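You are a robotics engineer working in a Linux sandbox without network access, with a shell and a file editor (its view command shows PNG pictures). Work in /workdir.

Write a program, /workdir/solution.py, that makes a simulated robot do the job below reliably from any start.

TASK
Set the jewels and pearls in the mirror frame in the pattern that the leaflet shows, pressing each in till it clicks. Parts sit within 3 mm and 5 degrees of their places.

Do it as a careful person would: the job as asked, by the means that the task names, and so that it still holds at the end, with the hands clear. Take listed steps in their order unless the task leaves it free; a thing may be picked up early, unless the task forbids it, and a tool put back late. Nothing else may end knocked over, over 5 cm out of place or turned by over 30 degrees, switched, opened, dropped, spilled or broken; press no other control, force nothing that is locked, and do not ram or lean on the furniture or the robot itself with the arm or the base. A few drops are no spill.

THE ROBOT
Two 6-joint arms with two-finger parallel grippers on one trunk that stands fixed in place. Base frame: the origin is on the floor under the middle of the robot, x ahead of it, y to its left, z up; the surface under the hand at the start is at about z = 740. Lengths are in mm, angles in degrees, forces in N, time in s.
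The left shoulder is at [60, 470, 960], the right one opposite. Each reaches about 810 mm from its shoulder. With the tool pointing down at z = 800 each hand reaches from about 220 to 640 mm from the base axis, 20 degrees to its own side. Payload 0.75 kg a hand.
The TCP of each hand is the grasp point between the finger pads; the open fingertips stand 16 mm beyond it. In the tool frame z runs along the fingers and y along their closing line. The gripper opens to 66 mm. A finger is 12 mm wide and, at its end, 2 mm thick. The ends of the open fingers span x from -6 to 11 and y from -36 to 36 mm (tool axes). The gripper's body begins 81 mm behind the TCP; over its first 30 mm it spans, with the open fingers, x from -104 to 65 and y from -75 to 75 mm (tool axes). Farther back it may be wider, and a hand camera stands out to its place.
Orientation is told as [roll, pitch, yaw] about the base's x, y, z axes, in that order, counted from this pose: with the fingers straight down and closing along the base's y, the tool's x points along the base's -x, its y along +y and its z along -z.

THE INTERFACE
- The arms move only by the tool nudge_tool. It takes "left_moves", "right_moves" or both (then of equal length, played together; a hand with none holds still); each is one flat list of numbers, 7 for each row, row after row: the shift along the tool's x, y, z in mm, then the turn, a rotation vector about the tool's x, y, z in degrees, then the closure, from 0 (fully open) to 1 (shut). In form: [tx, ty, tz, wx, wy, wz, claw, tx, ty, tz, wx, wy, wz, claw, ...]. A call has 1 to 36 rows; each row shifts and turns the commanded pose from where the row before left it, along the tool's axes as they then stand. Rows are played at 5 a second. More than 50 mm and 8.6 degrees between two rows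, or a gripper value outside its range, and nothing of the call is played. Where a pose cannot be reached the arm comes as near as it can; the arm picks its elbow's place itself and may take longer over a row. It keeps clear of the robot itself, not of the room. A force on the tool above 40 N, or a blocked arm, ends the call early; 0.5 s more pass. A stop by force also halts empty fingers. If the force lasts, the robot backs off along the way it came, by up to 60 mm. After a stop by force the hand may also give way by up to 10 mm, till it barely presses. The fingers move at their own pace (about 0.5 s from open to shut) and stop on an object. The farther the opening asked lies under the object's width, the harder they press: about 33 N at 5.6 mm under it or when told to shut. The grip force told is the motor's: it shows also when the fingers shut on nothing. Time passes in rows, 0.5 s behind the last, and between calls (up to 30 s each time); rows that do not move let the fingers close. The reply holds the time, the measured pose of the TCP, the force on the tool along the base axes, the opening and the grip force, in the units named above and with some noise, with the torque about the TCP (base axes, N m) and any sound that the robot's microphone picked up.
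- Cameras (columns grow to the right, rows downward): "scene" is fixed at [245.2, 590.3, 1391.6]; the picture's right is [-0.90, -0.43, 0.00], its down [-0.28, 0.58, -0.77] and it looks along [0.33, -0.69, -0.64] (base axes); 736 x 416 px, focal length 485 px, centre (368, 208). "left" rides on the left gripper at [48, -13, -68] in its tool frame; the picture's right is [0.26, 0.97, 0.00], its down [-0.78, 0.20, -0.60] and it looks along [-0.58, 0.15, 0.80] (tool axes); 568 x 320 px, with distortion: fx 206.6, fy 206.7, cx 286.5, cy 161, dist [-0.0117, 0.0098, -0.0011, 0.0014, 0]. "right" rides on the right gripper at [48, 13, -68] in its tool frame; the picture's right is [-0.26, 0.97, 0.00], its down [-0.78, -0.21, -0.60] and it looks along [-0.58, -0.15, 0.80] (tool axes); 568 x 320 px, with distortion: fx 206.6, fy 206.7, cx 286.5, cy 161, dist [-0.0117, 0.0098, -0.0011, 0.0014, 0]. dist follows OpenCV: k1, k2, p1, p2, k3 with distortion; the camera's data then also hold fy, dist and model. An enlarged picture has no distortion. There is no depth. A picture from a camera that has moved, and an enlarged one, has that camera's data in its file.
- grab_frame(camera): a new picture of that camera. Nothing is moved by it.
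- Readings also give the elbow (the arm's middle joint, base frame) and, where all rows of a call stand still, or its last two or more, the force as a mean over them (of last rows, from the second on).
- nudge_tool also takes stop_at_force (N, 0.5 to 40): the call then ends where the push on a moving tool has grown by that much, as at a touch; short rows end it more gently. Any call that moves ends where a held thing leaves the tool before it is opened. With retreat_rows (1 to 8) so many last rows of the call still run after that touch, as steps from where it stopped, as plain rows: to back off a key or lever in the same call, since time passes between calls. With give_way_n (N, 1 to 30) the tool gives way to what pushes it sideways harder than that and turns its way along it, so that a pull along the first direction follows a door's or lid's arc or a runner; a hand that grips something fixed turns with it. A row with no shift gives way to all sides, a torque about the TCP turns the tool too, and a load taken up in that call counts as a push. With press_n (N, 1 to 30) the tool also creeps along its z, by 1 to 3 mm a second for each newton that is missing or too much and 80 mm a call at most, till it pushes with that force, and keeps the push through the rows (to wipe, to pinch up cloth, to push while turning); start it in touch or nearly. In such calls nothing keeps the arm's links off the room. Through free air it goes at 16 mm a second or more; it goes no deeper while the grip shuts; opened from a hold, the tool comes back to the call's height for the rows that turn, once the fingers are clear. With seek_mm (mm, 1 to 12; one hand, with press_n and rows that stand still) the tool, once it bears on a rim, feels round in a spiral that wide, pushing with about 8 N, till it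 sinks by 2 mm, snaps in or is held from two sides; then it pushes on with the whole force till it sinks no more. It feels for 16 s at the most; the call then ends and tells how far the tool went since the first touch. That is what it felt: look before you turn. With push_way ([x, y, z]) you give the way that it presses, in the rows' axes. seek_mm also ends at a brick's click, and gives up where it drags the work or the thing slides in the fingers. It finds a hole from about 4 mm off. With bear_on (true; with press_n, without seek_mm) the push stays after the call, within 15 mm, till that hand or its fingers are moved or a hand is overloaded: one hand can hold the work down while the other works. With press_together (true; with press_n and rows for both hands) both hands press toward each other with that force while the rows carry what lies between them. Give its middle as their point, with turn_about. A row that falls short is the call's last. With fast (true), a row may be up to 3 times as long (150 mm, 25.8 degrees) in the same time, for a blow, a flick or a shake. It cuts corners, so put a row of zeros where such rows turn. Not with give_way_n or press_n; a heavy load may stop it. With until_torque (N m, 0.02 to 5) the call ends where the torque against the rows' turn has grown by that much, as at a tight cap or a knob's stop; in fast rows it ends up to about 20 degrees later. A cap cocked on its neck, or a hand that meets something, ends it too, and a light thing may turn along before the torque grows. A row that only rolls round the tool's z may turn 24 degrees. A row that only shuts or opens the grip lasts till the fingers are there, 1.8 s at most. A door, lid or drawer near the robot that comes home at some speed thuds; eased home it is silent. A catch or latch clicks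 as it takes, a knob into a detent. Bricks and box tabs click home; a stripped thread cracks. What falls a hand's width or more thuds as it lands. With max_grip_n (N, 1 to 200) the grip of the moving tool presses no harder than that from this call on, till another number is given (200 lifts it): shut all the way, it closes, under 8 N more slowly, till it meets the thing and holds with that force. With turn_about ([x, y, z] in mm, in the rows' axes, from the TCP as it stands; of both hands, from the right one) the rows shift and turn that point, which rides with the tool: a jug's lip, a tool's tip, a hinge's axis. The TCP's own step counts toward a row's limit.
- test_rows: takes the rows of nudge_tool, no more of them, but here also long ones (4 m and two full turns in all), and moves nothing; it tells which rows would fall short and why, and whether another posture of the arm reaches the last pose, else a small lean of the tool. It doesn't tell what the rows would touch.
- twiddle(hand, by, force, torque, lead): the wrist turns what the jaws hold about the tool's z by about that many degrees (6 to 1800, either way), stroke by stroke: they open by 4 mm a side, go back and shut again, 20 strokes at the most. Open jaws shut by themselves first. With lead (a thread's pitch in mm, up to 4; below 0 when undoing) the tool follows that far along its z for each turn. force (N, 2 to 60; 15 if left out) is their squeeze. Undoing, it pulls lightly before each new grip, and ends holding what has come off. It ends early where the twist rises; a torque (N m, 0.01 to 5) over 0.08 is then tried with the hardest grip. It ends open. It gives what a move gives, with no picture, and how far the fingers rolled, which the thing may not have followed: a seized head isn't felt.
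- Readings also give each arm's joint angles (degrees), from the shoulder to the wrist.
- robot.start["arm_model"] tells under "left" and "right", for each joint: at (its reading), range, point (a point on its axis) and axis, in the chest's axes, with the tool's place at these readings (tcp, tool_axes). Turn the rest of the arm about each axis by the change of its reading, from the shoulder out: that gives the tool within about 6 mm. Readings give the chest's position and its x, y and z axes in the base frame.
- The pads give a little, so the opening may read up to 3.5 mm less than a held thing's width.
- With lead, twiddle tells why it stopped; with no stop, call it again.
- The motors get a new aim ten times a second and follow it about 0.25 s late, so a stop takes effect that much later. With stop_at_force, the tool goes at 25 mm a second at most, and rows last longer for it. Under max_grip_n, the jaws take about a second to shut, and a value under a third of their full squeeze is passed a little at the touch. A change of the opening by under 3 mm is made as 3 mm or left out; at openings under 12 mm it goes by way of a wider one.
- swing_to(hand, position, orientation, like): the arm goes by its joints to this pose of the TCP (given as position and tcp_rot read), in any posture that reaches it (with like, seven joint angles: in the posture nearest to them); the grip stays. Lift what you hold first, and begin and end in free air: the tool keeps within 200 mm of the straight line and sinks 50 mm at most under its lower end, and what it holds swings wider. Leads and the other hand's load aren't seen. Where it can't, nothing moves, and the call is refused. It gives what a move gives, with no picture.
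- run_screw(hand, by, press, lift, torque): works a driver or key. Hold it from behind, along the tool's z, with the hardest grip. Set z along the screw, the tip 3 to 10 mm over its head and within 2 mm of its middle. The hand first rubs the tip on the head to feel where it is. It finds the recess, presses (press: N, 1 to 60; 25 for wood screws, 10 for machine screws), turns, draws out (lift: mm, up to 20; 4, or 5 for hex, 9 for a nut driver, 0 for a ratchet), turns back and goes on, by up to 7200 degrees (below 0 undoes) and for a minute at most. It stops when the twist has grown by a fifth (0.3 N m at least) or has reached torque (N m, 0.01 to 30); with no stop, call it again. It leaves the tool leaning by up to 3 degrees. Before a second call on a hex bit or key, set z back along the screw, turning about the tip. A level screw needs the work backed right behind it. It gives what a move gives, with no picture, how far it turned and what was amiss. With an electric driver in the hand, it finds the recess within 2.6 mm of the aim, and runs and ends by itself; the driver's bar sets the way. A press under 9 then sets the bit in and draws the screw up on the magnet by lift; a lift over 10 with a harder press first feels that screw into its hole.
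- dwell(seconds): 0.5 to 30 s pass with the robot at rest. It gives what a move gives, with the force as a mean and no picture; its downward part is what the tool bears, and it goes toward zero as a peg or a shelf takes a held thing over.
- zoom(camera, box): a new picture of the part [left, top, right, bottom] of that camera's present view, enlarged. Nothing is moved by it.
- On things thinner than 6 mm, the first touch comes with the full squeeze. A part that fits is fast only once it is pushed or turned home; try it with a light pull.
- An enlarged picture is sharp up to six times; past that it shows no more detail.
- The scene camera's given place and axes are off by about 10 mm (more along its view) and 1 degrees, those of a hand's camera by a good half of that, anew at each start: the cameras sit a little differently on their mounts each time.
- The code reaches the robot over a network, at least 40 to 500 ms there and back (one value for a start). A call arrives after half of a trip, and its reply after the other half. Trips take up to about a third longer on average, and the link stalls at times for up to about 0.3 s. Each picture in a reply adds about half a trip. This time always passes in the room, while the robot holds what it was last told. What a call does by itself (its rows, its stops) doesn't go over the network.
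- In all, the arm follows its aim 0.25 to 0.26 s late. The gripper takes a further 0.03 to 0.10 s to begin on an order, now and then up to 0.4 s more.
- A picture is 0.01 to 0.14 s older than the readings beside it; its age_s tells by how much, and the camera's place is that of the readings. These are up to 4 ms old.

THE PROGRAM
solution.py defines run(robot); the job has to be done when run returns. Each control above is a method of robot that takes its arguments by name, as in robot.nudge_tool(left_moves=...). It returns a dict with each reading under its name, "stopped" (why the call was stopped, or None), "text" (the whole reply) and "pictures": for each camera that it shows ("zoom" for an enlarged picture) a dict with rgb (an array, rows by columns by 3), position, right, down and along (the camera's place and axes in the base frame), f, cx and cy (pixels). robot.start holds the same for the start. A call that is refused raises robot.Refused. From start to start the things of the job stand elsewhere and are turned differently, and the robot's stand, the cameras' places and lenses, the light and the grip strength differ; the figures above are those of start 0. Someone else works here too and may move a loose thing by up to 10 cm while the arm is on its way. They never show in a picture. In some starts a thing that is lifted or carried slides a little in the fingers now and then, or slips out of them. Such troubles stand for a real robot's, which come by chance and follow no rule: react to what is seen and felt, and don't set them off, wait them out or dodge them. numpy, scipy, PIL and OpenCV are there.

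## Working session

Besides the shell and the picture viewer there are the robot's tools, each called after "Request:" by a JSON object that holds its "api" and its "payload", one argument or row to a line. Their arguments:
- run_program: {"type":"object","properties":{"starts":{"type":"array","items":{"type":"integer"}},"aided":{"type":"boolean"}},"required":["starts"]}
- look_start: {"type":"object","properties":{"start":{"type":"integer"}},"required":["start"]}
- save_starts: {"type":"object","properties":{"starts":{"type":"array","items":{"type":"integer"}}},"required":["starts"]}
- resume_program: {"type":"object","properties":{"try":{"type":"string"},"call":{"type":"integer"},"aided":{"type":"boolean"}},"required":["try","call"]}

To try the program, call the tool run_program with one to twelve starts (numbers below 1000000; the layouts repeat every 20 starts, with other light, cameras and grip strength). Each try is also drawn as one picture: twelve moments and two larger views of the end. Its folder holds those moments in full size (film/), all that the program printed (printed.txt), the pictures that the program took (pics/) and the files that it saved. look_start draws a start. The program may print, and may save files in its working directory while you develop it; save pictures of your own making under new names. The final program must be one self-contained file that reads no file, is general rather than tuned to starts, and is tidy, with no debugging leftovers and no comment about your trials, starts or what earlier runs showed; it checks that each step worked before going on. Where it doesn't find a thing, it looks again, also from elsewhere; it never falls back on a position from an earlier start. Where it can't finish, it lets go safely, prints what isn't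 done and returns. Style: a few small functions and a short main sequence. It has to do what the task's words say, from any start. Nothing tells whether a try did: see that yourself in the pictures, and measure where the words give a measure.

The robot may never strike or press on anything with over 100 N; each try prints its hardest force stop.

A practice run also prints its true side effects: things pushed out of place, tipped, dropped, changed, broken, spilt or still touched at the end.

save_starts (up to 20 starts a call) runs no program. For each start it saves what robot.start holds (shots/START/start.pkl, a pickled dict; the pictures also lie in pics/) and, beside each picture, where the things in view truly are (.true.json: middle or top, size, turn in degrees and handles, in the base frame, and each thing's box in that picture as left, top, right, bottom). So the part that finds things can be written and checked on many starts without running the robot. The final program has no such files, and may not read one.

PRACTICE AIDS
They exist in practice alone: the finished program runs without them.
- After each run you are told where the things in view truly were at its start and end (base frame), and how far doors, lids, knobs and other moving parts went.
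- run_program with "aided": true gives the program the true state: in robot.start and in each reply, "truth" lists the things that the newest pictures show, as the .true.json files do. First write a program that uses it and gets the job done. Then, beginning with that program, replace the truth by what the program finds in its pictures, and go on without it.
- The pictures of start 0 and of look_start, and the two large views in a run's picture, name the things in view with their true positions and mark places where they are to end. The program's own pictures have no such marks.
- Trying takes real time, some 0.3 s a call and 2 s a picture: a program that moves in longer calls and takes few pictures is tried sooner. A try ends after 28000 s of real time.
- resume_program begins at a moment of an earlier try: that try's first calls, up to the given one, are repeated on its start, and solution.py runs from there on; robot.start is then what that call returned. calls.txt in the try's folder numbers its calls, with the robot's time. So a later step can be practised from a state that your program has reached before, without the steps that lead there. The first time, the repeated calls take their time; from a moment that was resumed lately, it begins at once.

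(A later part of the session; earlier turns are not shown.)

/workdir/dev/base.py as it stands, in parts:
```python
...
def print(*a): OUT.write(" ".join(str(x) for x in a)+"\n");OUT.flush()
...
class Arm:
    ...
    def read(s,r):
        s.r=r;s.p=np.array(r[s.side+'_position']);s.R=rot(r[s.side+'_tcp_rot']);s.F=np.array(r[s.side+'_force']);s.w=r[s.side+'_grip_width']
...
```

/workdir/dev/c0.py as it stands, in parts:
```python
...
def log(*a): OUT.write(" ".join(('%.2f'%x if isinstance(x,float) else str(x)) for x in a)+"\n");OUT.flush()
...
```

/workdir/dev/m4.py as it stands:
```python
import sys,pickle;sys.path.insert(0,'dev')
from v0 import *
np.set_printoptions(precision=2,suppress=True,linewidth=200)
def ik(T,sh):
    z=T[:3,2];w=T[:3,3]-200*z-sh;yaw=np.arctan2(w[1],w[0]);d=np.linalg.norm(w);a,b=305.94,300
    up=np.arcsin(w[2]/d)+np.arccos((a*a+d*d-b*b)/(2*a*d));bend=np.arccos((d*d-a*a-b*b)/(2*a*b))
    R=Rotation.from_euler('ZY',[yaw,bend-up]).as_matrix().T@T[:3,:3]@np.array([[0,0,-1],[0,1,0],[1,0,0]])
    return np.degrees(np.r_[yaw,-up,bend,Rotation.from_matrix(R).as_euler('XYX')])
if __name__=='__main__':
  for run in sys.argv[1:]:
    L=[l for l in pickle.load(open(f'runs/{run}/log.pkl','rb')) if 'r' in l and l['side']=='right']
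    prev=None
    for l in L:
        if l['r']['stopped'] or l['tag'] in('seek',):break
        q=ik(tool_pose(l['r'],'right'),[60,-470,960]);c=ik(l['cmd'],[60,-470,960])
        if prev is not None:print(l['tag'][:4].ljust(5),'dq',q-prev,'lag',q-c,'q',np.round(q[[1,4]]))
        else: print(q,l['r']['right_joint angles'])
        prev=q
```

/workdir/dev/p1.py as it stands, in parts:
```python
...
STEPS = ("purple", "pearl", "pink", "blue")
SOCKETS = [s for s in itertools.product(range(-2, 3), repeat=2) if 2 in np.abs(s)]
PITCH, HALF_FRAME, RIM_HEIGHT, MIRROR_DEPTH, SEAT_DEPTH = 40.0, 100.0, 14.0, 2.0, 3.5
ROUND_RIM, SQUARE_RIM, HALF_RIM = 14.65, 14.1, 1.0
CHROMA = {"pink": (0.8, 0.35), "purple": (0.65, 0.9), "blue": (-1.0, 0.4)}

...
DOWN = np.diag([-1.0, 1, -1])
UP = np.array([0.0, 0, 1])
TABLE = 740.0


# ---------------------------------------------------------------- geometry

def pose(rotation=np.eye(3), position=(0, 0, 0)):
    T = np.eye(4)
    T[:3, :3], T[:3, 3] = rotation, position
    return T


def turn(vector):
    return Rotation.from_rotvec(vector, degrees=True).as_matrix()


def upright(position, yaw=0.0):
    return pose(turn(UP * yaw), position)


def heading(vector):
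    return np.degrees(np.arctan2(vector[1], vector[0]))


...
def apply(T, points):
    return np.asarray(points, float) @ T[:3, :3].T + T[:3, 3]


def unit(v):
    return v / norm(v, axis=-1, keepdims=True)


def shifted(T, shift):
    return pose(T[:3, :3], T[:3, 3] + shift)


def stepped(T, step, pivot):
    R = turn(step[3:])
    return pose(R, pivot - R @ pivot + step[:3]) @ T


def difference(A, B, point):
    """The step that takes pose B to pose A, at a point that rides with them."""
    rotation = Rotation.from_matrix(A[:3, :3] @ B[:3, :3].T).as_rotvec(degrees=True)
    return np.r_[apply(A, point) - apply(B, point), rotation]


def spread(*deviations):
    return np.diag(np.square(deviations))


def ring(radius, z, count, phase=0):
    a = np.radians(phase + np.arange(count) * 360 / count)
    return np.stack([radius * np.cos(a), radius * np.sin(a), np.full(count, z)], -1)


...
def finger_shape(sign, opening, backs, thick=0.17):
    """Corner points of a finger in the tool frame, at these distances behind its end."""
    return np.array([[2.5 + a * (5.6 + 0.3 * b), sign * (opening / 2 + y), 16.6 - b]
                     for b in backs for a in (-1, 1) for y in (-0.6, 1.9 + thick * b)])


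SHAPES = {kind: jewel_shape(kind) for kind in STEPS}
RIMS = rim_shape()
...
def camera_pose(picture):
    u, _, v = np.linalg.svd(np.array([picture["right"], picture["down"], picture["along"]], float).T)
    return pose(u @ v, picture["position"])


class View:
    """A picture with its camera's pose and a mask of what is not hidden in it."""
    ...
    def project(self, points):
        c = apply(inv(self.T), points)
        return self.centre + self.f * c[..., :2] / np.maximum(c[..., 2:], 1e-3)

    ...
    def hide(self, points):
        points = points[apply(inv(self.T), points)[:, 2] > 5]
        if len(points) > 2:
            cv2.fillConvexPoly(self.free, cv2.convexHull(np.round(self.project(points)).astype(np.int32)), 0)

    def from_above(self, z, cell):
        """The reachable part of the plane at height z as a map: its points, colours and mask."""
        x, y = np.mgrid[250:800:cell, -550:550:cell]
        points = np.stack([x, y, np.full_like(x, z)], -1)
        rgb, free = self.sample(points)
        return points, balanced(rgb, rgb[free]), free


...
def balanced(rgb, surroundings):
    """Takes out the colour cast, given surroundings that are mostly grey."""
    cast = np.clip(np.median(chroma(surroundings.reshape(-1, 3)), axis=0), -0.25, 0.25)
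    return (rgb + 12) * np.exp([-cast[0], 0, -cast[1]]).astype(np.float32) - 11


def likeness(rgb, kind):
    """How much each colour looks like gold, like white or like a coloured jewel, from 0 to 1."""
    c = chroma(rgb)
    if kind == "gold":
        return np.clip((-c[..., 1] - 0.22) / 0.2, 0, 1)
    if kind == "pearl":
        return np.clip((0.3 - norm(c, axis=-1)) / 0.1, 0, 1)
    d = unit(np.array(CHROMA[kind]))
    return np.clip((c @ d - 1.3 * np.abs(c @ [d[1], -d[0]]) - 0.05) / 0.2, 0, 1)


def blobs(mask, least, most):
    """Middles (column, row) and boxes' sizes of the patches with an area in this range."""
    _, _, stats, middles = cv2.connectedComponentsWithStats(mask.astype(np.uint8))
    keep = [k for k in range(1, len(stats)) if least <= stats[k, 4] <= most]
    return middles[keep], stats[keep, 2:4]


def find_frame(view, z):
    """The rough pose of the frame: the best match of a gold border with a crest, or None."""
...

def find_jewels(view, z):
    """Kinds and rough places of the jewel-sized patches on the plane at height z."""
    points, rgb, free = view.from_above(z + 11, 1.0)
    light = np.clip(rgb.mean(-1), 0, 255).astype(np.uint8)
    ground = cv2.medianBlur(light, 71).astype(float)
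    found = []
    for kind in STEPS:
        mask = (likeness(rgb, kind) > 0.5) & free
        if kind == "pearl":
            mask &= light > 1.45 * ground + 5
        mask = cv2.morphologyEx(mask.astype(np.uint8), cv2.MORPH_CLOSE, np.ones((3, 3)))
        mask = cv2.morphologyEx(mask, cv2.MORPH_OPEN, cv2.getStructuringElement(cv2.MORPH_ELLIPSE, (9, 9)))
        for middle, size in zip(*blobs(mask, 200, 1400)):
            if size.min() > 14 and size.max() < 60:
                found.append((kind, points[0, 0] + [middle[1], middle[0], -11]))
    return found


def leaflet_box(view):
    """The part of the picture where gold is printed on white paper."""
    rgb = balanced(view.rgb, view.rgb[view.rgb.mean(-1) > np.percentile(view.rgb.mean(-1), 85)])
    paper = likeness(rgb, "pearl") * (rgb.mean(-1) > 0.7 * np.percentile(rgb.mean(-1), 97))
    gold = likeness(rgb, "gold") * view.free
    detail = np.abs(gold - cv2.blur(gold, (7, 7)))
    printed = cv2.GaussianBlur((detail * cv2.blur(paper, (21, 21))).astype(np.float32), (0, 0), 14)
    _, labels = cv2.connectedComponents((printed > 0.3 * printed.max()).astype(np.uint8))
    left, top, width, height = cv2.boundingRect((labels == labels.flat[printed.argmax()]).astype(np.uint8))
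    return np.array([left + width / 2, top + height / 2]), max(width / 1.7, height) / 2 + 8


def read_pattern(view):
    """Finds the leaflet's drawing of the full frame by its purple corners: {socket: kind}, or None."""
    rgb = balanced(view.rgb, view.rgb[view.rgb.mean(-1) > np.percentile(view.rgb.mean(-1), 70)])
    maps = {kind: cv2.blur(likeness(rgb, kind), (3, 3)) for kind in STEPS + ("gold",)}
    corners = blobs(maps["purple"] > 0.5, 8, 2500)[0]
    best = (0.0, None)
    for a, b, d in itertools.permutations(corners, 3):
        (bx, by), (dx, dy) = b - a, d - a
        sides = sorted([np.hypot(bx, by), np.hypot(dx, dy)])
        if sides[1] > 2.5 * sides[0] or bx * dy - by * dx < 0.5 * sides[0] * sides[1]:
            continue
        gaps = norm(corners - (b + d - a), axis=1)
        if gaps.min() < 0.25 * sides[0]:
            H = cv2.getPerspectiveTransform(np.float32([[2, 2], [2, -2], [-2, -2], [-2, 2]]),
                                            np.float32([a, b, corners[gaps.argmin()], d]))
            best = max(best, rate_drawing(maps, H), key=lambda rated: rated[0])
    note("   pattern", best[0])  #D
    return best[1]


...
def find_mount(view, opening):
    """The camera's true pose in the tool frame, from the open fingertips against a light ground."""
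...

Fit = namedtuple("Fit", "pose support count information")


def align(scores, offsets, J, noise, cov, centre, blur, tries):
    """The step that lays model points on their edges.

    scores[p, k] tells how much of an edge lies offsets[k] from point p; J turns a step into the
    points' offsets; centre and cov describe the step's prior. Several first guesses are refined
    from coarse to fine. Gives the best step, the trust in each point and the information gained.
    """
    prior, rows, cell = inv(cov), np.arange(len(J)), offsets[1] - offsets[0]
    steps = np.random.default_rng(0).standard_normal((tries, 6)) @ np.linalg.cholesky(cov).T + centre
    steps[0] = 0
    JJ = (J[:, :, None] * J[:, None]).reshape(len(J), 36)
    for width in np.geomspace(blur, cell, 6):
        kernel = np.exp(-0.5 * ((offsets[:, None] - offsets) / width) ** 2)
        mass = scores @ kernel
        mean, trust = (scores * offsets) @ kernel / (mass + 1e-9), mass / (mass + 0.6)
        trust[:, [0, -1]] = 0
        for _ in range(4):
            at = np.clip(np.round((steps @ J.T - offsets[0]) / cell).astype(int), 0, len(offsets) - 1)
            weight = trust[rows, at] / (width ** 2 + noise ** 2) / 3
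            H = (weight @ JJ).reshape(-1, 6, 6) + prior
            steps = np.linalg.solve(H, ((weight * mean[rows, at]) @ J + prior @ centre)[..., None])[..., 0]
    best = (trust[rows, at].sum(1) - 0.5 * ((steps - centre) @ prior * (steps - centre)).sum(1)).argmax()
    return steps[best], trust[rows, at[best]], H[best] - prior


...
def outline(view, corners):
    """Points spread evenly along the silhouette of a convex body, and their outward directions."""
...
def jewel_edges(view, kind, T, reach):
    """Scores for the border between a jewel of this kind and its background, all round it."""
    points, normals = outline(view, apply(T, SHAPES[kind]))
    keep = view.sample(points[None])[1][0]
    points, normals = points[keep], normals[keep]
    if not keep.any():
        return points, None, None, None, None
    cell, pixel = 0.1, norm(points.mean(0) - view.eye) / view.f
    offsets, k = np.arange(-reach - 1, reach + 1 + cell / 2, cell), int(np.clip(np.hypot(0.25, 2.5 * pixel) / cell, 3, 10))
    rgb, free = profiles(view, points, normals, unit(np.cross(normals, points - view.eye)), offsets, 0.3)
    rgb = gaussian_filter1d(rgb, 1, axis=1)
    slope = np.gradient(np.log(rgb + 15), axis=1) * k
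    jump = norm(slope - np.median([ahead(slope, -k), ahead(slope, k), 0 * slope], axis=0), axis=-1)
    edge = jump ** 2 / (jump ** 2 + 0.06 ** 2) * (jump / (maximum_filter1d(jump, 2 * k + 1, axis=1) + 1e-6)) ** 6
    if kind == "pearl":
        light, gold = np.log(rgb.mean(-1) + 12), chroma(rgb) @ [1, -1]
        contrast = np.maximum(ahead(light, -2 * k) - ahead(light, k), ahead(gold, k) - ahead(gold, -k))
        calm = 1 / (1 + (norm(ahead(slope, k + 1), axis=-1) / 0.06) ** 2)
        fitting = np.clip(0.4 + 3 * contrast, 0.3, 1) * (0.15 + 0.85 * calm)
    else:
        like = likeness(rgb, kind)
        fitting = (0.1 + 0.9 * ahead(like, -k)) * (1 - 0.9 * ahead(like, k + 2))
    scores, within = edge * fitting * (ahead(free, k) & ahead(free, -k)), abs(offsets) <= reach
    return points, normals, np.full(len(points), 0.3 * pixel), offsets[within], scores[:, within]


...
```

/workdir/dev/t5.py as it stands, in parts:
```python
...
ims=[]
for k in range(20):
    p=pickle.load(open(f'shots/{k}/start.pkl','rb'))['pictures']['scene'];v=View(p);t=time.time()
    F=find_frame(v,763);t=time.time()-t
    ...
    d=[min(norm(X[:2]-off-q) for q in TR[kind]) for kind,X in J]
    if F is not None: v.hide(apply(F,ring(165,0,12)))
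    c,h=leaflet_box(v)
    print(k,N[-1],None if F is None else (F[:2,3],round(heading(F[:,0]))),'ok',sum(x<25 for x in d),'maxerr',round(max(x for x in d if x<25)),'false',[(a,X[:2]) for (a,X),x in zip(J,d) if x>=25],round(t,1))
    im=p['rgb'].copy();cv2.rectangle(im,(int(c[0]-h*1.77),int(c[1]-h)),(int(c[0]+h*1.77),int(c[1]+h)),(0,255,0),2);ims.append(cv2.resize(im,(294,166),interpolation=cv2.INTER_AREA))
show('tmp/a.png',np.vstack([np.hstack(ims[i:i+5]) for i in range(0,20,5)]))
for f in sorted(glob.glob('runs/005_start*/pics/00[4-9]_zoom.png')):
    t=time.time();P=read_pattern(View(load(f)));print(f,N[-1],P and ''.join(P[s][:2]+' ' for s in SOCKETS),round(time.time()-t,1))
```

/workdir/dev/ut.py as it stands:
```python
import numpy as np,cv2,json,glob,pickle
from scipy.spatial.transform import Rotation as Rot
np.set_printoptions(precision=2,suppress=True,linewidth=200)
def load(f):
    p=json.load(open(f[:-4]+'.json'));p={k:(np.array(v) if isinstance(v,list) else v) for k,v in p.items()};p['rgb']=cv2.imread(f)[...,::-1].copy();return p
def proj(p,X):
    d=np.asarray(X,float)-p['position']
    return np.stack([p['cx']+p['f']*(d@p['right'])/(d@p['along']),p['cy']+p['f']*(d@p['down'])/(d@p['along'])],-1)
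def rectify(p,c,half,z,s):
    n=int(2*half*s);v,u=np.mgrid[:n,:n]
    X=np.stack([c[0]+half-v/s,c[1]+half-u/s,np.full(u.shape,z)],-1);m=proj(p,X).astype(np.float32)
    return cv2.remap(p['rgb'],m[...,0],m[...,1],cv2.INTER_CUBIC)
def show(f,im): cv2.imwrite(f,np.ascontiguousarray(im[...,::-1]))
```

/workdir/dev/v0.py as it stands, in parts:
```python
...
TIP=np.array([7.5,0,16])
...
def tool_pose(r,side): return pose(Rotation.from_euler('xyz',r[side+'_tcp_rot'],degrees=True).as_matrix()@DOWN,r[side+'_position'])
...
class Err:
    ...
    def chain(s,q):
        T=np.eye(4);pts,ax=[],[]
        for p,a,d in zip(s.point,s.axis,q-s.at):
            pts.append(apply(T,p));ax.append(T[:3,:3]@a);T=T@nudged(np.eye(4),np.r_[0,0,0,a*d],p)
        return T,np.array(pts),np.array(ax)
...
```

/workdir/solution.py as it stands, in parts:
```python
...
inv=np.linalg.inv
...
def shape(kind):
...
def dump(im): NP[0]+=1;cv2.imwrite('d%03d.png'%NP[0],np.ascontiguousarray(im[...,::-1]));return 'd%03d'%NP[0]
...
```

View /workdir/tmp/a.png

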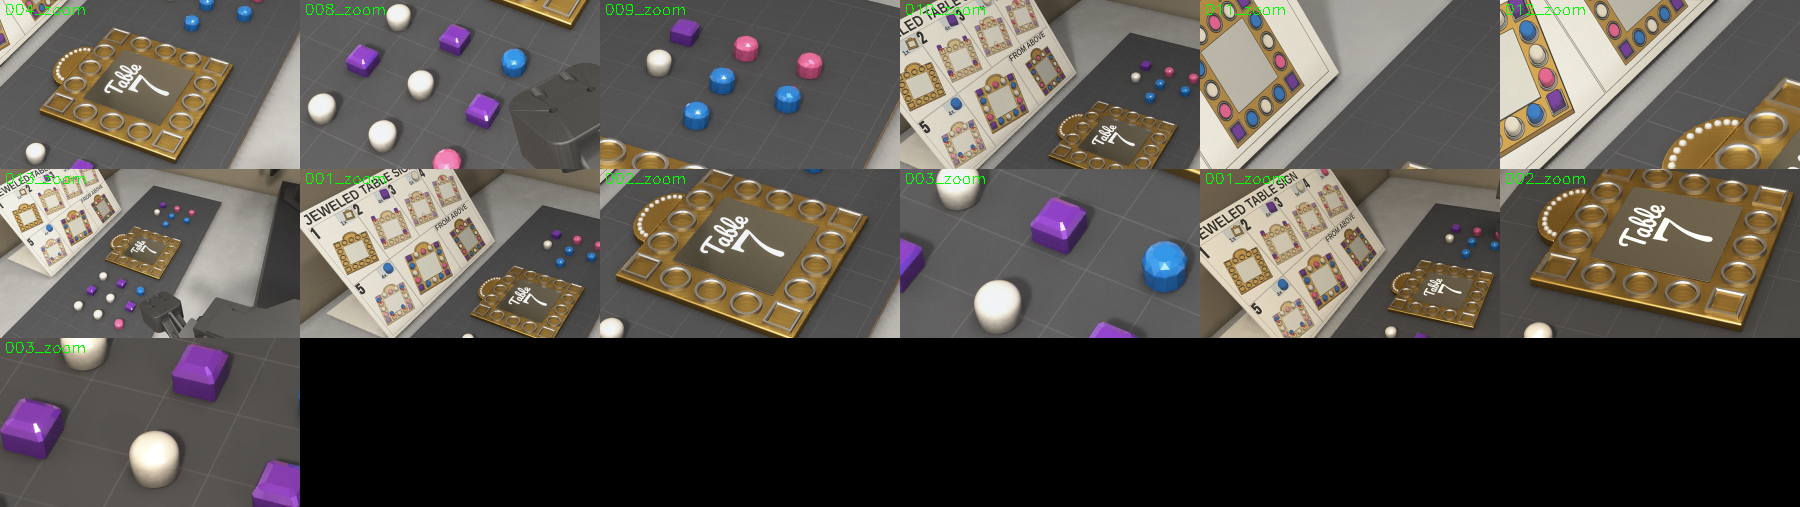

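```bash
cd /workdir; python3 - <<'E'
import re
s=open('dev/p1.py').read()
s=s.replace('''CHROMA = {"pink": (0.8, 0.35), "purple": (0.65, 0.9), "blue": (-1.0, 0.4)}''','''HUES = {"pink": 26, "purple": 57, "blue": 152}  # directions in the plane of log(R/G), log(B/G)''')
s=s.replace('''def likeness(rgb, kind):
''','''def likeness(rgb, kind, strict=3.0):
''').replace('''    d = unit(np.array(CHROMA[kind]))
    return np.clip((c @ d - 1.3 * np.abs(c @ [d[1], -d[0]]) - 0.05) / 0.2, 0, 1)''','''    along, across = np.moveaxis(c @ turn(UP * HUES[kind])[:2, :2], -1, 0)
    return np.clip((along - strict * abs(across) - 0.05) / 0.2, 0, 1)''').replace("like = likeness(rgb, kind)\n","like = likeness(rgb, kind, 1.3)\n")
a=s.index('def find_jewels');b=s.index('def read_pattern')
s=s[:a]+'''def find_jewels(view, z):
    """Kinds and rough places of the jewel-sized patches on the plane at height z."""
    points, rgb, free = view.from_above(z + 11, 1.0)
    light = np.clip(rgb.mean(-1), 0, 255).astype(np.uint8)
    found = []
    for kind in STEPS:
        mask = (likeness(rgb, kind) > 0.5) & free
        if kind == "pearl":
            mask &= light > 1.35 * cv2.morphologyEx(light, cv2.MORPH_OPEN, disc(37)) + 10
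        mask = cv2.morphologyEx(mask.astype(np.uint8), cv2.MORPH_CLOSE, disc(3))
        for (column, row), size in zip(*blobs(cv2.morphologyEx(mask, cv2.MORPH_OPEN, disc(11)), 200, 1400)):
            around = np.round(ring(size.max() / 2 + 9, 0, 24)[:, :2] + [row, column]).astype(int)
            around = light[tuple(np.clip(around, 0, np.array(light.shape) - 1).T)]
            alone = np.percentile(around, 80) < 0.7 * light[int(row), int(column)]
            if size.min() > 14 and size.max() < 55 and (alone or kind != "pearl"):
                found.append((kind, points[0, 0] + [row, column, -11]))
    return found


def colourful_spots(view):
    """The picture's places (column, row) where gold and all the jewels' colours lie close together."""
    rgb = balanced(view.rgb, view.rgb[view.rgb.mean(-1) > np.percentile(view.rgb.mean(-1), 85)])
    mix = np.prod([cv2.GaussianBlur(likeness(rgb, kind, 1.0), (0, 0), 10) for kind in ("gold", *HUES)], 0)
    rows, columns = np.nonzero((mix == cv2.dilate(mix, disc(41))) & (mix > 0))
    return np.stack([columns, rows], -1)[np.argsort(-mix[rows, columns])[:3]]


'''+s[b:]
s=s.replace('''def blobs(mask''','''def disc(size):
    return cv2.getStructuringElement(cv2.MORPH_ELLIPSE, (size, size))


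def blobs(mask''')
open('dev/p1.py','w').write(s)
t=open('dev/t5.py').read()
t=t.replace("""    if F is not None: v.hide(apply(F,ring(165,0,12)))
    c,h=leaflet_box(v)
""","""    C=colourful_spots(v);c=C[0];h=50
""").replace("sorted(glob.glob('runs/005_start*/pics/00[4-9]_zoom.png'))","sorted(glob.glob('runs/005_start*/pics/010_zoom.png')+glob.glob('runs/00[23]_start*/pics/001_zoom.png')+glob.glob('runs/009_start8/d0[13][76].png')[:0])").replace("for k in range(20):","for k in range(20):\n    if k==7:ims.append(ims[0]*0);continue")
t=t.replace("if x>=25],round(t,1))","if x>=25])").replace("[(a,X[:2]) for","[(a,*X[:2].round().tolist()) for").replace("N[-1],None if F is None else (F[:2,3],round(heading(F[:,0]))),","")
open('dev/t5.py','w').write(t)
E
python3 dev/t5.py
```

```text
0 ok 13 maxerr 16 false [('pearl', 602.0, -12.0)]
1 ok 16 maxerr 10 false [('pearl', 310.0, -402.0), ('pearl', 588.0, 22.0)]
2 ok 16 maxerr 12 false [('pearl', 386.0, 7.0), ('pearl', 542.0, -11.0)]
3 ok 16 maxerr 12 false []
4 ok 13 maxerr 16 false [('pearl', 390.0, -165.0), ('pearl', 588.0, -20.0)]
5 ok 15 maxerr 19 false [('pearl', 278.0, 96.0), ('pearl', 372.0, 293.0), ('pearl', 371.0, 413.0)]
6 ok 12 maxerr 14 false [('pearl', 374.0, -407.0), ('pearl', 576.0, -13.0)]
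8 ok 16 maxerr 12 false [('pearl', 591.0, -38.0), ('pearl', 592.0, 1.0)]
9 ok 13 maxerr 19 false []
10 ok 16 maxerr 23 false [('pearl', 422.0, -397.0), ('pearl', 595.0, 455.0)]
11 ok 16 maxerr 12 false [('pearl', 519.0, -0.0)]
12 ok 16 maxerr 11 false []
13 ok 16 maxerr 17 false [('pearl', 363.0, -129.0)]
14 ok 12 maxerr 10 false [('pearl', 557.0, -38.0)]
15 ok 12 maxerr 24 false [('pearl', 637.0, -261.0), ('pink', 509.0, -318.0)]
16 ok 13 maxerr 13 false [('pearl', 555.0, -20.0)]
17 ok 15 maxerr 14 false [('pearl', 361.0, -447.0), ('pearl', 564.0, 2.0)]
18 ok 13 maxerr 15 false []
19 ok 15 maxerr 19 false [('pearl', 341.0, -31.0), ('pearl', 578.0, -28.0)]
runs/003_start0/pics/001_zoom.png 2.61 pu bl pe bl pu pi pi pe pe bl bl pu pe pi pe pu  0.2
runs/003_start15/pics/001_zoom.png 2.58 pu bl pe bl pu pi pi pe pe bl bl pu pe pi pe pu  0.2
runs/005_start0/pics/010_zoom.png 2.73 pu bl pe bl pu pi pi pe pe bl bl pu pe pi pe pu  0.2
runs/005_start3/pics/010_zoom.png 2.85 pu bl pe bl pu pi pi pe pe bl bl pu pe pi pe pu  0.2
```

View /workdir/tmp/a.png

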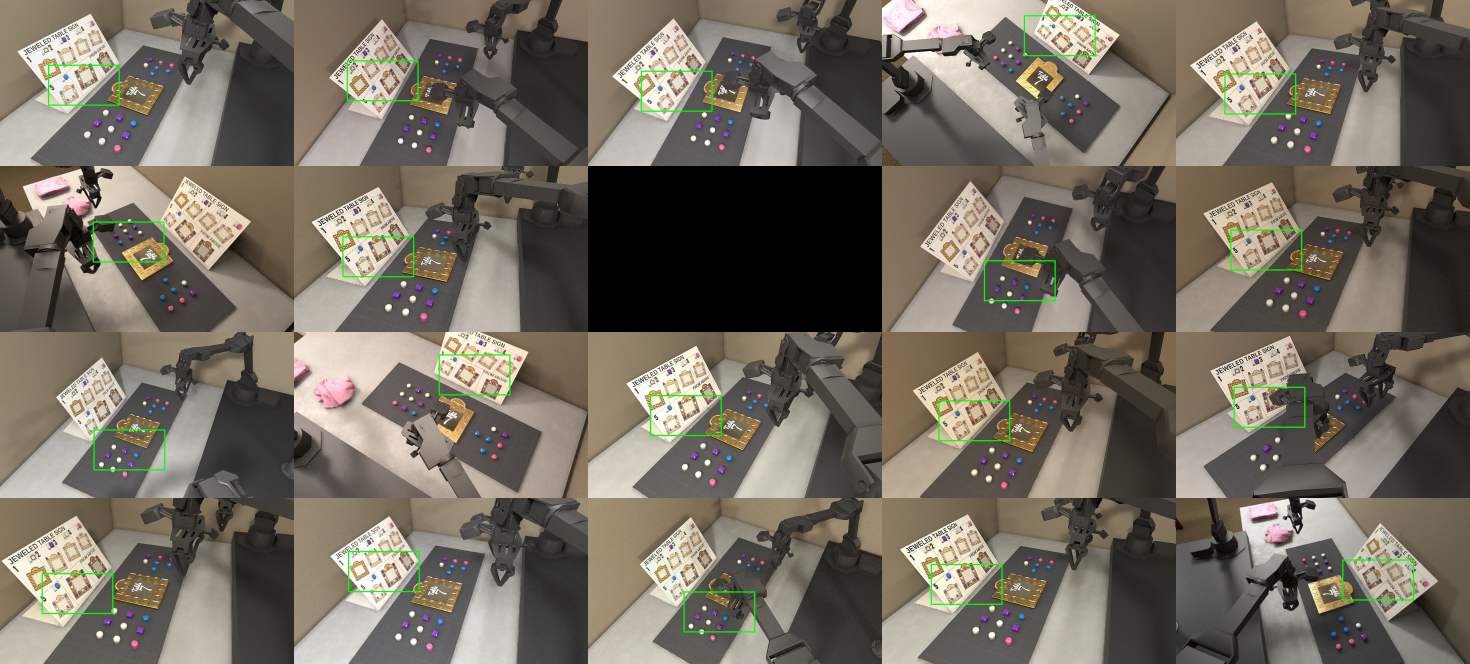

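```bash
cd /workdir; cat > dev/m5.py <<'E'
import sys,pickle;sys.path.insert(0,'dev')
from v0 import *
from m4 import ik
for run in ('008_start0','009_start0','009_start3','009_start8'):
    st=pickle.load(open('shots/%s/start.pkl'%run.split('start')[1],'rb'));e=Err(st['arm_model']['right'],np.array([0,0,960.]))
    L=[l for l in pickle.load(open(f'runs/{run}/log.pkl','rb')) if 'r' in l and l['side']=='right'];A=[];B=[]
    for l in L:
        r=l['r']
        if r['stopped'] or l['tag'] in('seek',):break
        T=tool_pose(r,'right');lag=ik(l['cmd'],[60,-470,960])-ik(T,[60,-470,960])
        _,pts,ax=e.chain(np.array(r['right_joint angles'])[e.use])
        tau=-(np.cross(ax,T[:3,3]-pts)@np.array(r['right_force'])/1000+ax@np.array(r['right_moment']))
        A.append(lag);B.append(tau)
    A=np.array(A);B=np.array(B);print(run,len(A))
    for j in range(6):
        k,b=np.polyfit(A[:,j],B[:,j],1);print('  j',j,'kp %.2f Nm/deg bias %.2f resid %.2f lagrange %.2f %.2f'%(k,b,np.std(B[:,j]-k*A[:,j]-b),A[:,j].min(),A[:,j].max()))
E
python3 dev/m5.py; grep -A16 "^settle r t 6[3-9]\|^down r t 6" runs/009_start3/out.txt | grep "^down" | cut -c1-130 | head -14
```

```text
008_start0 28
  j 0 kp 0.35 Nm/deg bias -0.09 resid 0.27 lagrange -0.32 0.34
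  j 1 kp 3.30 Nm/deg bias 0.58 resid 2.75 lagrange -1.62 2.01
  j 2 kp 2.09 Nm/deg bias -0.78 resid 1.77 lagrange -2.08 1.15
  j 3 kp -0.05 Nm/deg bias -0.01 resid 0.07 lagrange -0.69 0.12
  j 4 kp 0.69 Nm/deg bias -1.02 resid 1.44 lagrange -1.90 1.08
  j 5 kp 0.02 Nm/deg bias 0.02 resid 0.03 lagrange -0.31 0.40
009_start0 30
  j 0 kp 1.11 Nm/deg bias 0.02 resid 0.32 lagrange -0.25 2.71
  j 1 kp 0.06 Nm/deg bias 0.57 resid 2.17 lagrange -1.58 0.61
  j 2 kp 4.27 Nm/deg bias -1.27 resid 1.77 lagrange -0.99 1.90
  j 3 kp 0.19 Nm/deg bias 0.10 resid 0.15 lagrange -1.38 0.44
  j 4 kp 2.73 Nm/deg bias 0.31 resid 2.13 lagrange -0.85 0.68
  j 5 kp -0.02 Nm/deg bias 0.02 resid 0.04 lagrange -0.46 0.96
009_start3 45
  j 0 kp 0.85 Nm/deg bias 0.43 resid 0.47 lagrange -0.35 2.64
  j 1 kp 3.28 Nm/deg bias 2.20 resid 3.29 lagrange -2.15 2.67
  j 2 kp 2.31 Nm/deg bias -1.85 resid 2.60 lagrange -1.05 2.66
  j 3 kp 0.57 Nm/deg bias 0.36 resid 0.31 lagrange -1.26 0.50
  j 4 kp 2.25 Nm/deg bias 0.96 resid 1.93 lagrange -1.61 0.20
  j 5 kp -0.01 Nm/deg bias -0.00 resid 0.04 lagrange -0.31 1.12
009_start8 17
  j 0 kp -0.37 Nm/deg bias 0.05 resid 0.50 lagrange -0.44 0.41
  j 1 kp 1.22 Nm/deg bias 0.53 resid 1.09 lagrange -1.70 0.47
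  j 2 kp 0.39 Nm/deg bias -0.40 resid 1.76 lagrange -0.81 2.11
  j 3 kp -0.01 Nm/deg bias -0.05 resid 0.09 lagrange -2.55 -0.04
  j 4 kp 0.20 Nm/deg bias -0.39 resid 1.32 lagrange -1.55 0.67
  j 5 kp -0.01 Nm/deg bias -0.00 resid 0.05 lagrange -0.41 1.97
down r t 63.40 tip [587.4 -95.  768.6] lag [-1.   3.5  3.1 -0.1  0.3  0.2] F [-10.3  -7.8   5.4] w 21.80 26.10
down r t 64.30 tip [588.6 -94.4 768.7] lag [ 0.2  4.1  7.1  0.1 -0.1  0.3] F [-6.6 -6.1  6.6] w 21.80 25.70
down r t 65.10 tip [589.6 -94.  768.4] lag [ 1.2  4.5 10.8  0.3 -0.4  0.4] F [-9.  -7.5  9.3] w 21.80 25.50
down r t 66.10 tip [591.5 -93.1 768.5] lag [ 3.1  5.5 14.9  0.4 -0.8  0.4] F [-13.  -11.1  12.2] w 21.80 25.70
down r t 66.90 tip [592.8 -92.3 768.4] lag [ 4.4  6.3 18.8  0.5 -1.1  0.5] F [-12.4 -10.2  16.9] w 21.80 25.90
down r t 67.80 tip [594.6 -90.9 768.7] lag [ 6.2  7.7 23.   0.9 -1.6  0.5] F [-6.3 -3.8 16.1] w 21.80 25.70
down r t 68.70 tip [595.2 -90.5 768.4] lag [ 6.8  8.1 26.7  1.  -1.7  0.5] F [-12.7  -9.   19.3] w 21.80 25.80
down r t 69.50 tip [596.2 -89.8 768.6] lag [ 7.8  8.8 30.8  1.1 -1.8  0.5] F [-14.5 -11.5  20.8] w 21.80 26.40
down r t 70.30 tip [597.9 -88.7 768.3] lag [ 9.5  9.9 34.5  1.4 -2.3  0.6] F [-11.3  -7.8  22.5] w 22.00 25.70
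down r t 71.20 tip [599.3 -88.  767.7] lag [10.9 10.6 37.9  1.5 -2.6  0.6] F [-16.1 -12.5  25.8] w 22.00 25.70
down r t 72.10 tip [600.7 -87.4 767.9] lag [12.3 11.3 42.   1.7 -3.   0.8] F [-14.9 -10.9  26.7] w 22.00 26.00
down r t 72.90 tip [601.8 -86.5 767.4] lag [13.4 12.2 45.5  1.8 -3.2  0.8] F [-20.1 -15.4  29.7] w 22.00 25.70
down r t 74.00 tip [602.3 -86.1 766.7] lag [13.9 12.5 48.8  1.8 -3.2  0.7] F [-5.1 -4.6  1.8] w 22.00 26.00 stops so far: 1, the h
```

```bash
cd /workdir; cat > dev/m6.py <<'E'
import sys,pickle;sys.path.insert(0,'dev')
from v0 import *
from m4 import ik
for run in ('008_start0','009_start3'):
    st=pickle.load(open('shots/%s/start.pkl'%run.split('start')[1],'rb'));e=Err(st['arm_model']['right'],np.array([0,0,960.]))
    L=[l for l in pickle.load(open(f'runs/{run}/log.pkl','rb')) if 'r' in l and l['side']=='right']
    for l in L:
        r=l['r']
        if r['stopped'] or l['tag'] in('seek',):break
        if l['tag'] not in('down','pull'):continue
        T=tool_pose(r,'right');lag=ik(l['cmd'],[60,-470,960])-ik(T,[60,-470,960])
        _,pts,ax=e.chain(np.array(r['right_joint angles'])[e.use])
        tau=-(np.cross(ax,T[:3,3]-pts)@np.array(r['right_force'])/1000+ax@np.array(r['right_moment']))
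        print(l['tag'],'lag',lag,'tau',tau,'M',r['right_moment'],r['right_force'][2])
    print('lever/N',np.cross(ax,apply(T,TIP)-pts)@[0,0,-1]/1000)
E
python3 dev/m6.py
```

```text
down lag [-0.09  0.18  0.31 -0.08 -0.47  0.04] tau [-0.25 -0.68 -2.27  0.04 -2.   -0.01] M [-0.2, 0.12, 0.0] 1.9
down lag [-0.11  0.28  0.18 -0.08 -0.44  0.02] tau [-0.15  0.33 -1.5   0.02 -1.74  0.04] M [-0.17, 0.17, 0.06] 3.3
down lag [-0.08  0.51  0.25 -0.18 -0.74  0.07] tau [-0.01  1.94 -1.41  0.1  -2.42  0.  ] M [-0.26, 0.14, 0.01] 7.2
down lag [-0.08  0.74  0.37 -0.17 -1.09  0.04] tau [-0.25  3.17 -1.47 -0.01 -3.11  0.  ] M [-0.3, 0.22, 0.02] 10.4
down lag [-0.09  1.05  0.33 -0.16 -1.26  0.02] tau [ 0.61  7.61  2.64  0.15 -1.22 -0.02] M [-0.41, 0.24, 0.0] 15.3
down lag [-0.11  1.23  0.59 -0.14 -1.7  -0.04] tau [ 0.14  8.69  1.91 -0.02 -2.45  0.01] M [-0.39, 0.3, 0.03] 19.1
down lag [-0.11  1.52  0.57 -0.13 -1.87 -0.06] tau [-0.09  8.7   0.79 -0.02 -3.54  0.01] M [-0.43, 0.27, 0.03] 20.8
down lag [-0.08  1.78  0.45 -0.12 -1.9  -0.03] tau [ 0.4  11.59  3.55  0.   -2.22 -0.  ] M [-0.41, 0.29, 0.02] 23.8
down lag [-0.07  2.01  0.36 -0.11 -1.75 -0.02] tau [ 0.07 10.44  2.   -0.08 -3.17  0.01] M [-0.38, 0.33, 0.04] 23.3
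lever/N [ 0.    0.59  0.3  -0.02  0.02 -0.  ]
down lag [-0.13 -0.23  1.27  0.02 -1.26 -0.1 ] tau [-0.07  0.83 -0.18 -0.01 -0.65  0.  ] M [-0.16, 0.13, -0.01] 2.5
down lag [-0.12 -0.23  1.29  0.02 -1.38 -0.08] tau [ 0.07 -0.07 -1.43  0.01 -1.43  0.01] M [-0.11, 0.09, 0.0] 2.2
down lag [-0.11 -0.19  1.24  0.01 -1.26 -0.07] tau [ 0.13  0.15 -1.36  0.05 -1.48  0.03] M [-0.15, 0.11, 0.02] 2.7
down lag [-0.11 -0.16  1.23  0.01 -1.28 -0.07] tau [-0.24  0.98 -1.07 -0.06 -1.56  0.02] M [-0.13, 0.12, 0.02] 4.3
pull lag [ 0.52 -0.58  1.96 -0.07 -0.68  0.17] tau [0.48 6.14 6.85 0.2  3.72 0.01] M [-0.06, 0.14, 0.03] 4.5
pull lag [ 1.02 -0.37  1.47  0.05 -0.2   0.18] tau [ 0.86  5.73  7.06  0.26  3.96 -0.06] M [-0.01, 0.12, -0.04] 3.4
pull lag [ 1.59 -0.68  2.2   0.29 -0.12  0.12] tau [ 1.92  4.98  7.8   0.55  4.8  -0.08] M [0.04, 0.07, -0.05] 0.6
pull lag [ 2.19 -0.5   1.96  0.38 -0.06  0.25] tau [ 2.73  4.64  7.5   0.82  4.53 -0.06] M [0.0, 0.04, -0.06] 0.5
pull lag [ 2.64 -0.4   1.94  0.5   0.06  0.31] tau [ 2.97  5.04  7.87  0.91  4.55 -0.04] M [0.0, 0.05, -0.02] 1.2
down lag [-0.25 -0.47  1.64 -0.44 -1.34  0.59] tau [ 0.43  1.   -1.6  -0.05 -2.43 -0.05] M [-0.11, 0.2, -0.11] 5.4
down lag [-0.24 -0.02  1.43 -0.32 -1.13  0.59] tau [ 0.86  2.48 -0.17  0.27 -1.62 -0.01] M [-0.11, 0.18, -0.07] 6.6
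down lag [-0.25  0.32  1.39 -0.22 -1.13  0.61] tau [ 0.7   3.73  0.08  0.32 -1.98  0.01] M [-0.12, 0.19, -0.05] 9.3
down lag [-0.25  0.4   1.91 -0.1  -1.35  0.71] tau [ 1.08  4.85 -0.06  0.51 -2.68  0.03] M [-0.05, 0.03, 0.01] 12.2
down lag [-0.26  0.59  2.22 -0.04 -1.54  0.79] tau [ 0.98  7.83  1.62  0.73 -2.51 -0.03] M [-0.24, 0.23, -0.15] 16.9
down lag [-0.25  0.95  2.18  0.01 -1.24  0.76] tau [-0.21  8.91  3.6   0.65 -0.78  0.  ] M [-0.22, 0.21, -0.11] 16.1
down lag [-0.25  1.21  2.37 -0.06 -1.55  0.84] tau [ 0.16  9.6   2.73  0.58 -2.09 -0.02] M [-0.1, 0.27, -0.08] 19.3
down lag [-0.22  1.58  2.38 -0.15 -1.61  1.01] tau [ 0.82 10.02  2.5   0.71 -2.62 -0.01] M [-0.1, 0.34, -0.07] 20.8
down lag [-0.22  1.91  2.3  -0.   -1.31  0.9 ] tau [ 0.06 11.97  4.29  0.82 -1.61  0.  ] M [-0.19, 0.33, -0.1] 22.5
down lag [-0.22  2.08  2.54  0.08 -1.41  0.97] tau [ 0.81 13.08  3.96  1.01 -2.58 -0.04] M [-0.13, 0.25, -0.12] 25.8
down lag [-0.19  2.56  2.25  0.16 -1.13  1.09] tau [ 0.39 14.    4.76  1.09 -2.14 -0.  ] M [-0.2, 0.25, -0.1] 26.7
down lag [-0.21  2.67  2.66  0.17 -1.45  1.12] tau [ 0.79 14.89  4.29  1.15 -3.12  0.03] M [-0.1, 0.21, -0.03] 29.7
lever/N [0.   0.66 0.36 0.06 0.06 0.  ]
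```

```bash
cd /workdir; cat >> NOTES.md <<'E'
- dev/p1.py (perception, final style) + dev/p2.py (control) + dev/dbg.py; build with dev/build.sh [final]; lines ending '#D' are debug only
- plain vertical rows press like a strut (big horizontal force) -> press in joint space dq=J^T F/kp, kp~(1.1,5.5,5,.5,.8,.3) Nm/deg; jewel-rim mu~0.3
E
python3 - <<'E'
s=open('/workdir/dev/p1.py').read()
s=s.replace('''    rows, columns = np.nonzero((mix''','''    mix *= cv2.GaussianBlur(rgb.mean(-1), (0, 0), 20) ** 6
    rows, columns = np.nonzero((mix''').replace("size.max() < 55","size.max() < 70").replace("np.percentile(around, 80) < 0.7","np.percentile(around, 90) < 0.7")
s=s.replace('''TABLE = 740.0
''','''TABLE = 740.0
STIFFNESS = np.array([1100, 5500, 5000, 500, 800, 300])  # of the joints, N mm for each degree
OFFSETS = (0.7, 0.7, 0.7, 2.5, 2.5, 2.5, 0.5, 0.5, 0.5, 2, 2, 2, 0.6, 0.6, 0.6)  # see Arm.predict

# The way of working.
WORK_SPOT = np.array([495.0, 0])  # with its middle here, every socket of the frame is within reach
TILTS = np.arange(0, 38, 2)  # how far the tool may lean out
GRIP_HEIGHT = 6.5  # of the fingertips over a jewel's foot
CARRY_HEIGHT = 30.0  # of the fingertips over the rims
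WIDE, LOOSE = 46.0, 33.0  # openings to go round a jewel and to let it go

Jewel = namedtuple("Jewel", "kind pose")
Fit = namedtuple("Fit", "pose support count information")
Stance = namedtuple("Stance", "cost azimuth tilt")


class Stuck(Exception):
    """The job can't go on."""
''').replace('''Fit = namedtuple("Fit", "pose support count information")


def align''','def align')
open('/workdir/dev/p1.py','w').write(s)
E
cat > dev/p2.py <<'E'


# ---------------------------------------------------------------- an arm

def tool_pose(tip, azimuth, tilt):
    """The tool with its fingertips at a point, leaning out by tilt toward the azimuth."""
    R = turn(UP * azimuth) @ turn([0, -tilt, 0]) @ DOWN
    return pose(R, np.asarray(tip, float) - R @ TIP)


def pinch_pose(base, azimuth, tilt, height=GRIP_HEIGHT):
    """The tool with the ends of its fingers centred on the axis of a pose, this high along it."""
    back = (5 - 3.5 * min(1, tilt / 20)) * np.cos(np.radians(tilt))
    local = azimuth - heading(base[:, 0])
    return base @ tool_pose(turn(UP * local) @ [-back, 0, height], local, tilt)


class Belief:
    """A Kalman filter for the frame's place and yaw, and for each arm's offsets from its readings."""

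    def __init__(self):
        self.x, self.P = np.zeros(34), spread(20, 20, 6, 3, *OFFSETS, *OFFSETS)

    @property
    def frame(self):
        return upright(self.x[:3], self.x[3])

    def place_frame(self, T):
        self.x[[0, 1, 3]] = T[0, 3], T[1, 3], heading(T[:, 0])

    def doubt_frame(self, mm, degrees):
        self.P[:4, :4] += spread(mm, mm, 0, degrees)

    def learn(self, H, surprise, noise):
        gain = self.P @ H.T @ inv(H @ self.P @ H.T + noise)
        self.x, self.P = self.x + gain @ surprise, self.P - gain @ H @ self.P
        self.P[4:, 4:] += 0.001 * spread(*OFFSETS, *OFFSETS)


class Arm:
    """One arm with its hand camera. Goals are true poses; the soft joints' lag is made up for."""

    def __init__(self, robot, side, belief):
        self.robot, self.side, self.belief = robot, side, belief
        self.sign, self.slot = (1, slice(4, 19)) if side == "left" else (-1, slice(19, 34))
        model, self.joints = robot.start["arm_model"][side], [0, 1, 3, 4, 5, 6]
        self.home = np.array(model["at"])[self.joints]
        self.pivots = np.array(model["point"])[self.joints] + robot.start["chest position"]
        self.axes = unit(np.array(model["axis"])[self.joints])
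        self.shoulder, elbow, wrist = self.pivots[[1, 2, 4]]
        self.upper, self.fore = norm(elbow - self.shoulder), norm(wrist - elbow)
        self.hand = norm(np.add(model["tcp"], robot.start["chest position"]) - wrist)
        self.lowest = np.degrees(np.arcsin(unit(elbow - self.shoulder)[2])) + self.home[1] - model["range"][1][1]
        self.snaps, self.opening = 0, 66.0
        self.update(robot.start)
        self.command, self.camera = self.read, robot.start["pictures"][side]
        self.mount = inv(self.read) @ camera_pose(self.camera)

    def update(self, reply):
        rotation = Rotation.from_euler("xyz", reply[f"{self.side}_tcp_rot"], degrees=True).as_matrix()
        self.read = pose(rotation @ DOWN, reply[f"{self.side}_position"])
        self.angles = np.array(reply[f"{self.side}_joint angles"])[self.joints]
        self.width, self.load = reply[f"{self.side}_grip_width"], reply[f"{self.side}_force"][2]

    def chain(self, angles):
        """How the tool has moved from its home, and the steps that a degree of each joint gives."""
        T, pivots, axes = np.eye(4), [], []
        for pivot, axis, angle in zip(self.pivots, self.axes, angles - self.home):
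            pivots.append(apply(T, pivot))
            axes.append(T[:3, :3] @ axis)
            T = T @ stepped(np.eye(4), np.r_[0, 0, 0, axis * angle], pivot)
        return T, np.hstack([np.radians(np.cross(axes, apply(self.read, TIP) - pivots)), axes]).T

    def predict(self):
        """The tool's true pose, its change with each offset, and the play that no offset explains.

        The offsets: one for each joint, a sag of the three pitching joints, a shift and a turn.
        """
        x, (T, J) = self.belief.x[self.slot], self.chain(self.angles)
        bend = np.eye(6, 9)
        bend[[1, 2, 4], [6, 7, 8]] = J[2, [1, 2, 4]] / [10, 6, 2]
        true = self.chain(self.angles + bend @ x[:9])[0] @ inv(T) @ self.read
        true = stepped(true, np.r_[x[9:12], true[:3, :3] @ x[12:]], apply(true, TIP))
        H = np.hstack([J @ bend, np.eye(6)])
        H[3:, 12:] = true[:3, :3]
        return true, H, J @ spread(0.1, 0.1, 0.1, 0.3, 0.3, 0.3) @ J.T + spread(0.4, 0.4, 0.4, 0.2, 0.2, 0.2)

    @property
    def true(self):
        return self.predict()[0]

    @property
    def tip(self):
        return apply(self.true, TIP)

    @property
    def holding(self):
        return self.opening == 0 and self.width > 12

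    def strain(self, T):
        """0 for an easy pose; it grows near the end of the reach and where the wrist gets straight."""
        wrist = apply(T, -self.hand * UP) - self.shoulder
        reach = norm(wrist)
        if reach > self.upper + self.fore - 10:
            return np.inf
        rise = np.arcsin(wrist[2] / reach) + np.arccos(
            (self.upper ** 2 + reach ** 2 - self.fore ** 2) / (2 * self.upper * reach))
        forearm = unit(wrist - self.upper * (np.cos(rise) * unit(wrist * [1, 1, 0]) + np.sin(rise) * UP))
        spare, bend = np.degrees(rise) - self.lowest, np.degrees(np.arccos(forearm @ T[:3, 2]))
        if spare < 5 or bend < 16 or T[2, 2] > forearm[2] * (forearm @ T[:3, 2]) - 0.03:
            return np.inf
        return 2 * max(0, 8 - spare) + 0.5 * max(0, 30 - bend)

    def play(self, path, rest=0):
        """Moves the command through (pose, mm a row) pairs; True if nothing stopped the arm."""
        rows, claw = [], 1 - self.opening / 66
        for goal, pace in path:
            step = difference(goal, self.command, (0, 0, 0))
            count = int(np.ceil(max(1, norm(step[:3]) / pace, norm(step[3:]) / 7)))
            for _ in range(count):
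                R = self.command[:3, :3]
                rows.append([*(step[:3] / count) @ R, *(step[3:] / count) @ R, claw])
                self.command = stepped(self.command, step / count, self.command[:3, 3])
        rows += [[0, 0, 0, 0, 0, 0, claw]] * rest
        for first in range(0, len(rows), 36):
            reply = self.robot.nudge_tool(**{f"{self.side}_moves": np.ravel(rows[first:first + 36]).tolist()})
            self.update(reply)
            self.snaps += "snap" in reply["text"]
            trace(self, reply)  #D
            if reply["stopped"] or "out of reach" in reply["text"]:
                self.command = self.read
                return False
        return True

    def toward(self, T):
        """The command that takes the tool to T if the lag stays as it is."""
        return stepped(self.command, difference(T, self.true, TIP), apply(self.command, TIP))

    def grip(self, opening):
        self.opening = opening
        self.play([], rest=3)

    def rise(self, z):
        for _ in range(4):
            if self.tip[2] < z:
                self.play([(shifted(self.command, (z + 10 - self.tip[2]) * UP), 14)])

    def travel(self, T, height, pace=35):
        """Goes up to the height, across to over T, and stays there."""
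        self.rise(height)
        above = shifted(T, max(0, height + 6 - apply(T, TIP)[2]) * UP)
        for _ in range(3):
            held = self.holding
            if self.play([(self.toward(above), pace)]) or held != self.holding:
                return
        raise Stuck(f"the {self.side} arm can't get to {apply(T, TIP).round()}")

    def settle(self, T, tolerance, tries=3):
        """Comes down on T from the same side each time, so that the joints' friction repeats."""
        out = unit((T[:3, 3] - self.shoulder) * [1, 1, 0])
        for attempt in range(tries):
            step = difference(T, self.true, TIP)
            goal = stepped(self.command, step * (1 if attempt < 2 else 0.7), apply(self.command, TIP))
            start = stepped(goal, np.r_[22 * UP - 5 * out + 4 * np.cross(UP, out), goal[:3, :3] @ [1, 0, 1]],
                            apply(goal, TIP))
            if not self.play([(start, 25), (shifted(goal, 8 * UP), 8), (goal, 4)], rest=1):
                return
            miss = difference(T, self.true, TIP)
            if norm(miss[:2]) < tolerance and abs(miss[2]) < 3 and norm(miss[3:]) < 1.5:
                return

    def lower(self, z):
        for _ in range(4):
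            if self.tip[2] > z + 0.5:
                self.play([(shifted(self.command, 0.9 * (z - self.tip[2]) * UP), 3)])

    def touch(self, depth):
        """Goes down till the tool bears on something; gives the command at which it first did."""
        command, z = self.command, self.tip[2]
        for down in np.arange(2.5, depth + 6, 2.5):
            if not self.play([(shifted(command, -down * UP), 2.5)]):
                return self.command
            if down - (z - self.tip[2]) > 3:
                break
        return shifted(command, (self.tip[2] - z) * UP)

    def press(self, depth, force):
        """Touches and pushes harder and harder till a snap is heard, then eases off; True on a snap.

        Each joint is asked for just its share of the force, so that the push goes straight down.
        """
        snaps, base = self.snaps, self.touch(depth)
        angles, z, load, push = self.angles, self.tip[2], self.load, 4
        T, J = self.chain(angles)
        share = -np.degrees(J[2]) / STIFFNESS
        while self.snaps == snaps and self.load - load < force - 4 and push < 1.4 * force:
            push += 7 if push < 15 else 4
            pressing = self.chain(angles + push * share)[0] @ inv(T) @ base
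            if not self.play([(shifted(pressing, min(0, self.tip[2] - z) * UP), 6)], rest=2):
                return self.snaps > snaps
        self.play([(shifted(base, (self.tip[2] - z + 1) * UP), 12)])
        return self.snaps > snaps

    def shove(self, shift, dig=0.0):
        """Moves the fingertips sideways against a load, then takes the strain off again."""
        command, start = self.command, self.true
        goal = shifted(start, shift - dig * UP)
        for _ in range(24):
            step = difference(goal, self.true, TIP)
            if norm(step[:2]) < 2.5:
                break
            step[:2] *= min(1, 11 / norm(step[:2]))
            if not self.play([(stepped(self.command, step, apply(self.command, TIP)), 5)]):
                return
        self.play([(stepped(command, difference(self.true, start, TIP), apply(command, TIP)), 10)])

    def look(self, centre=None, radius=None):
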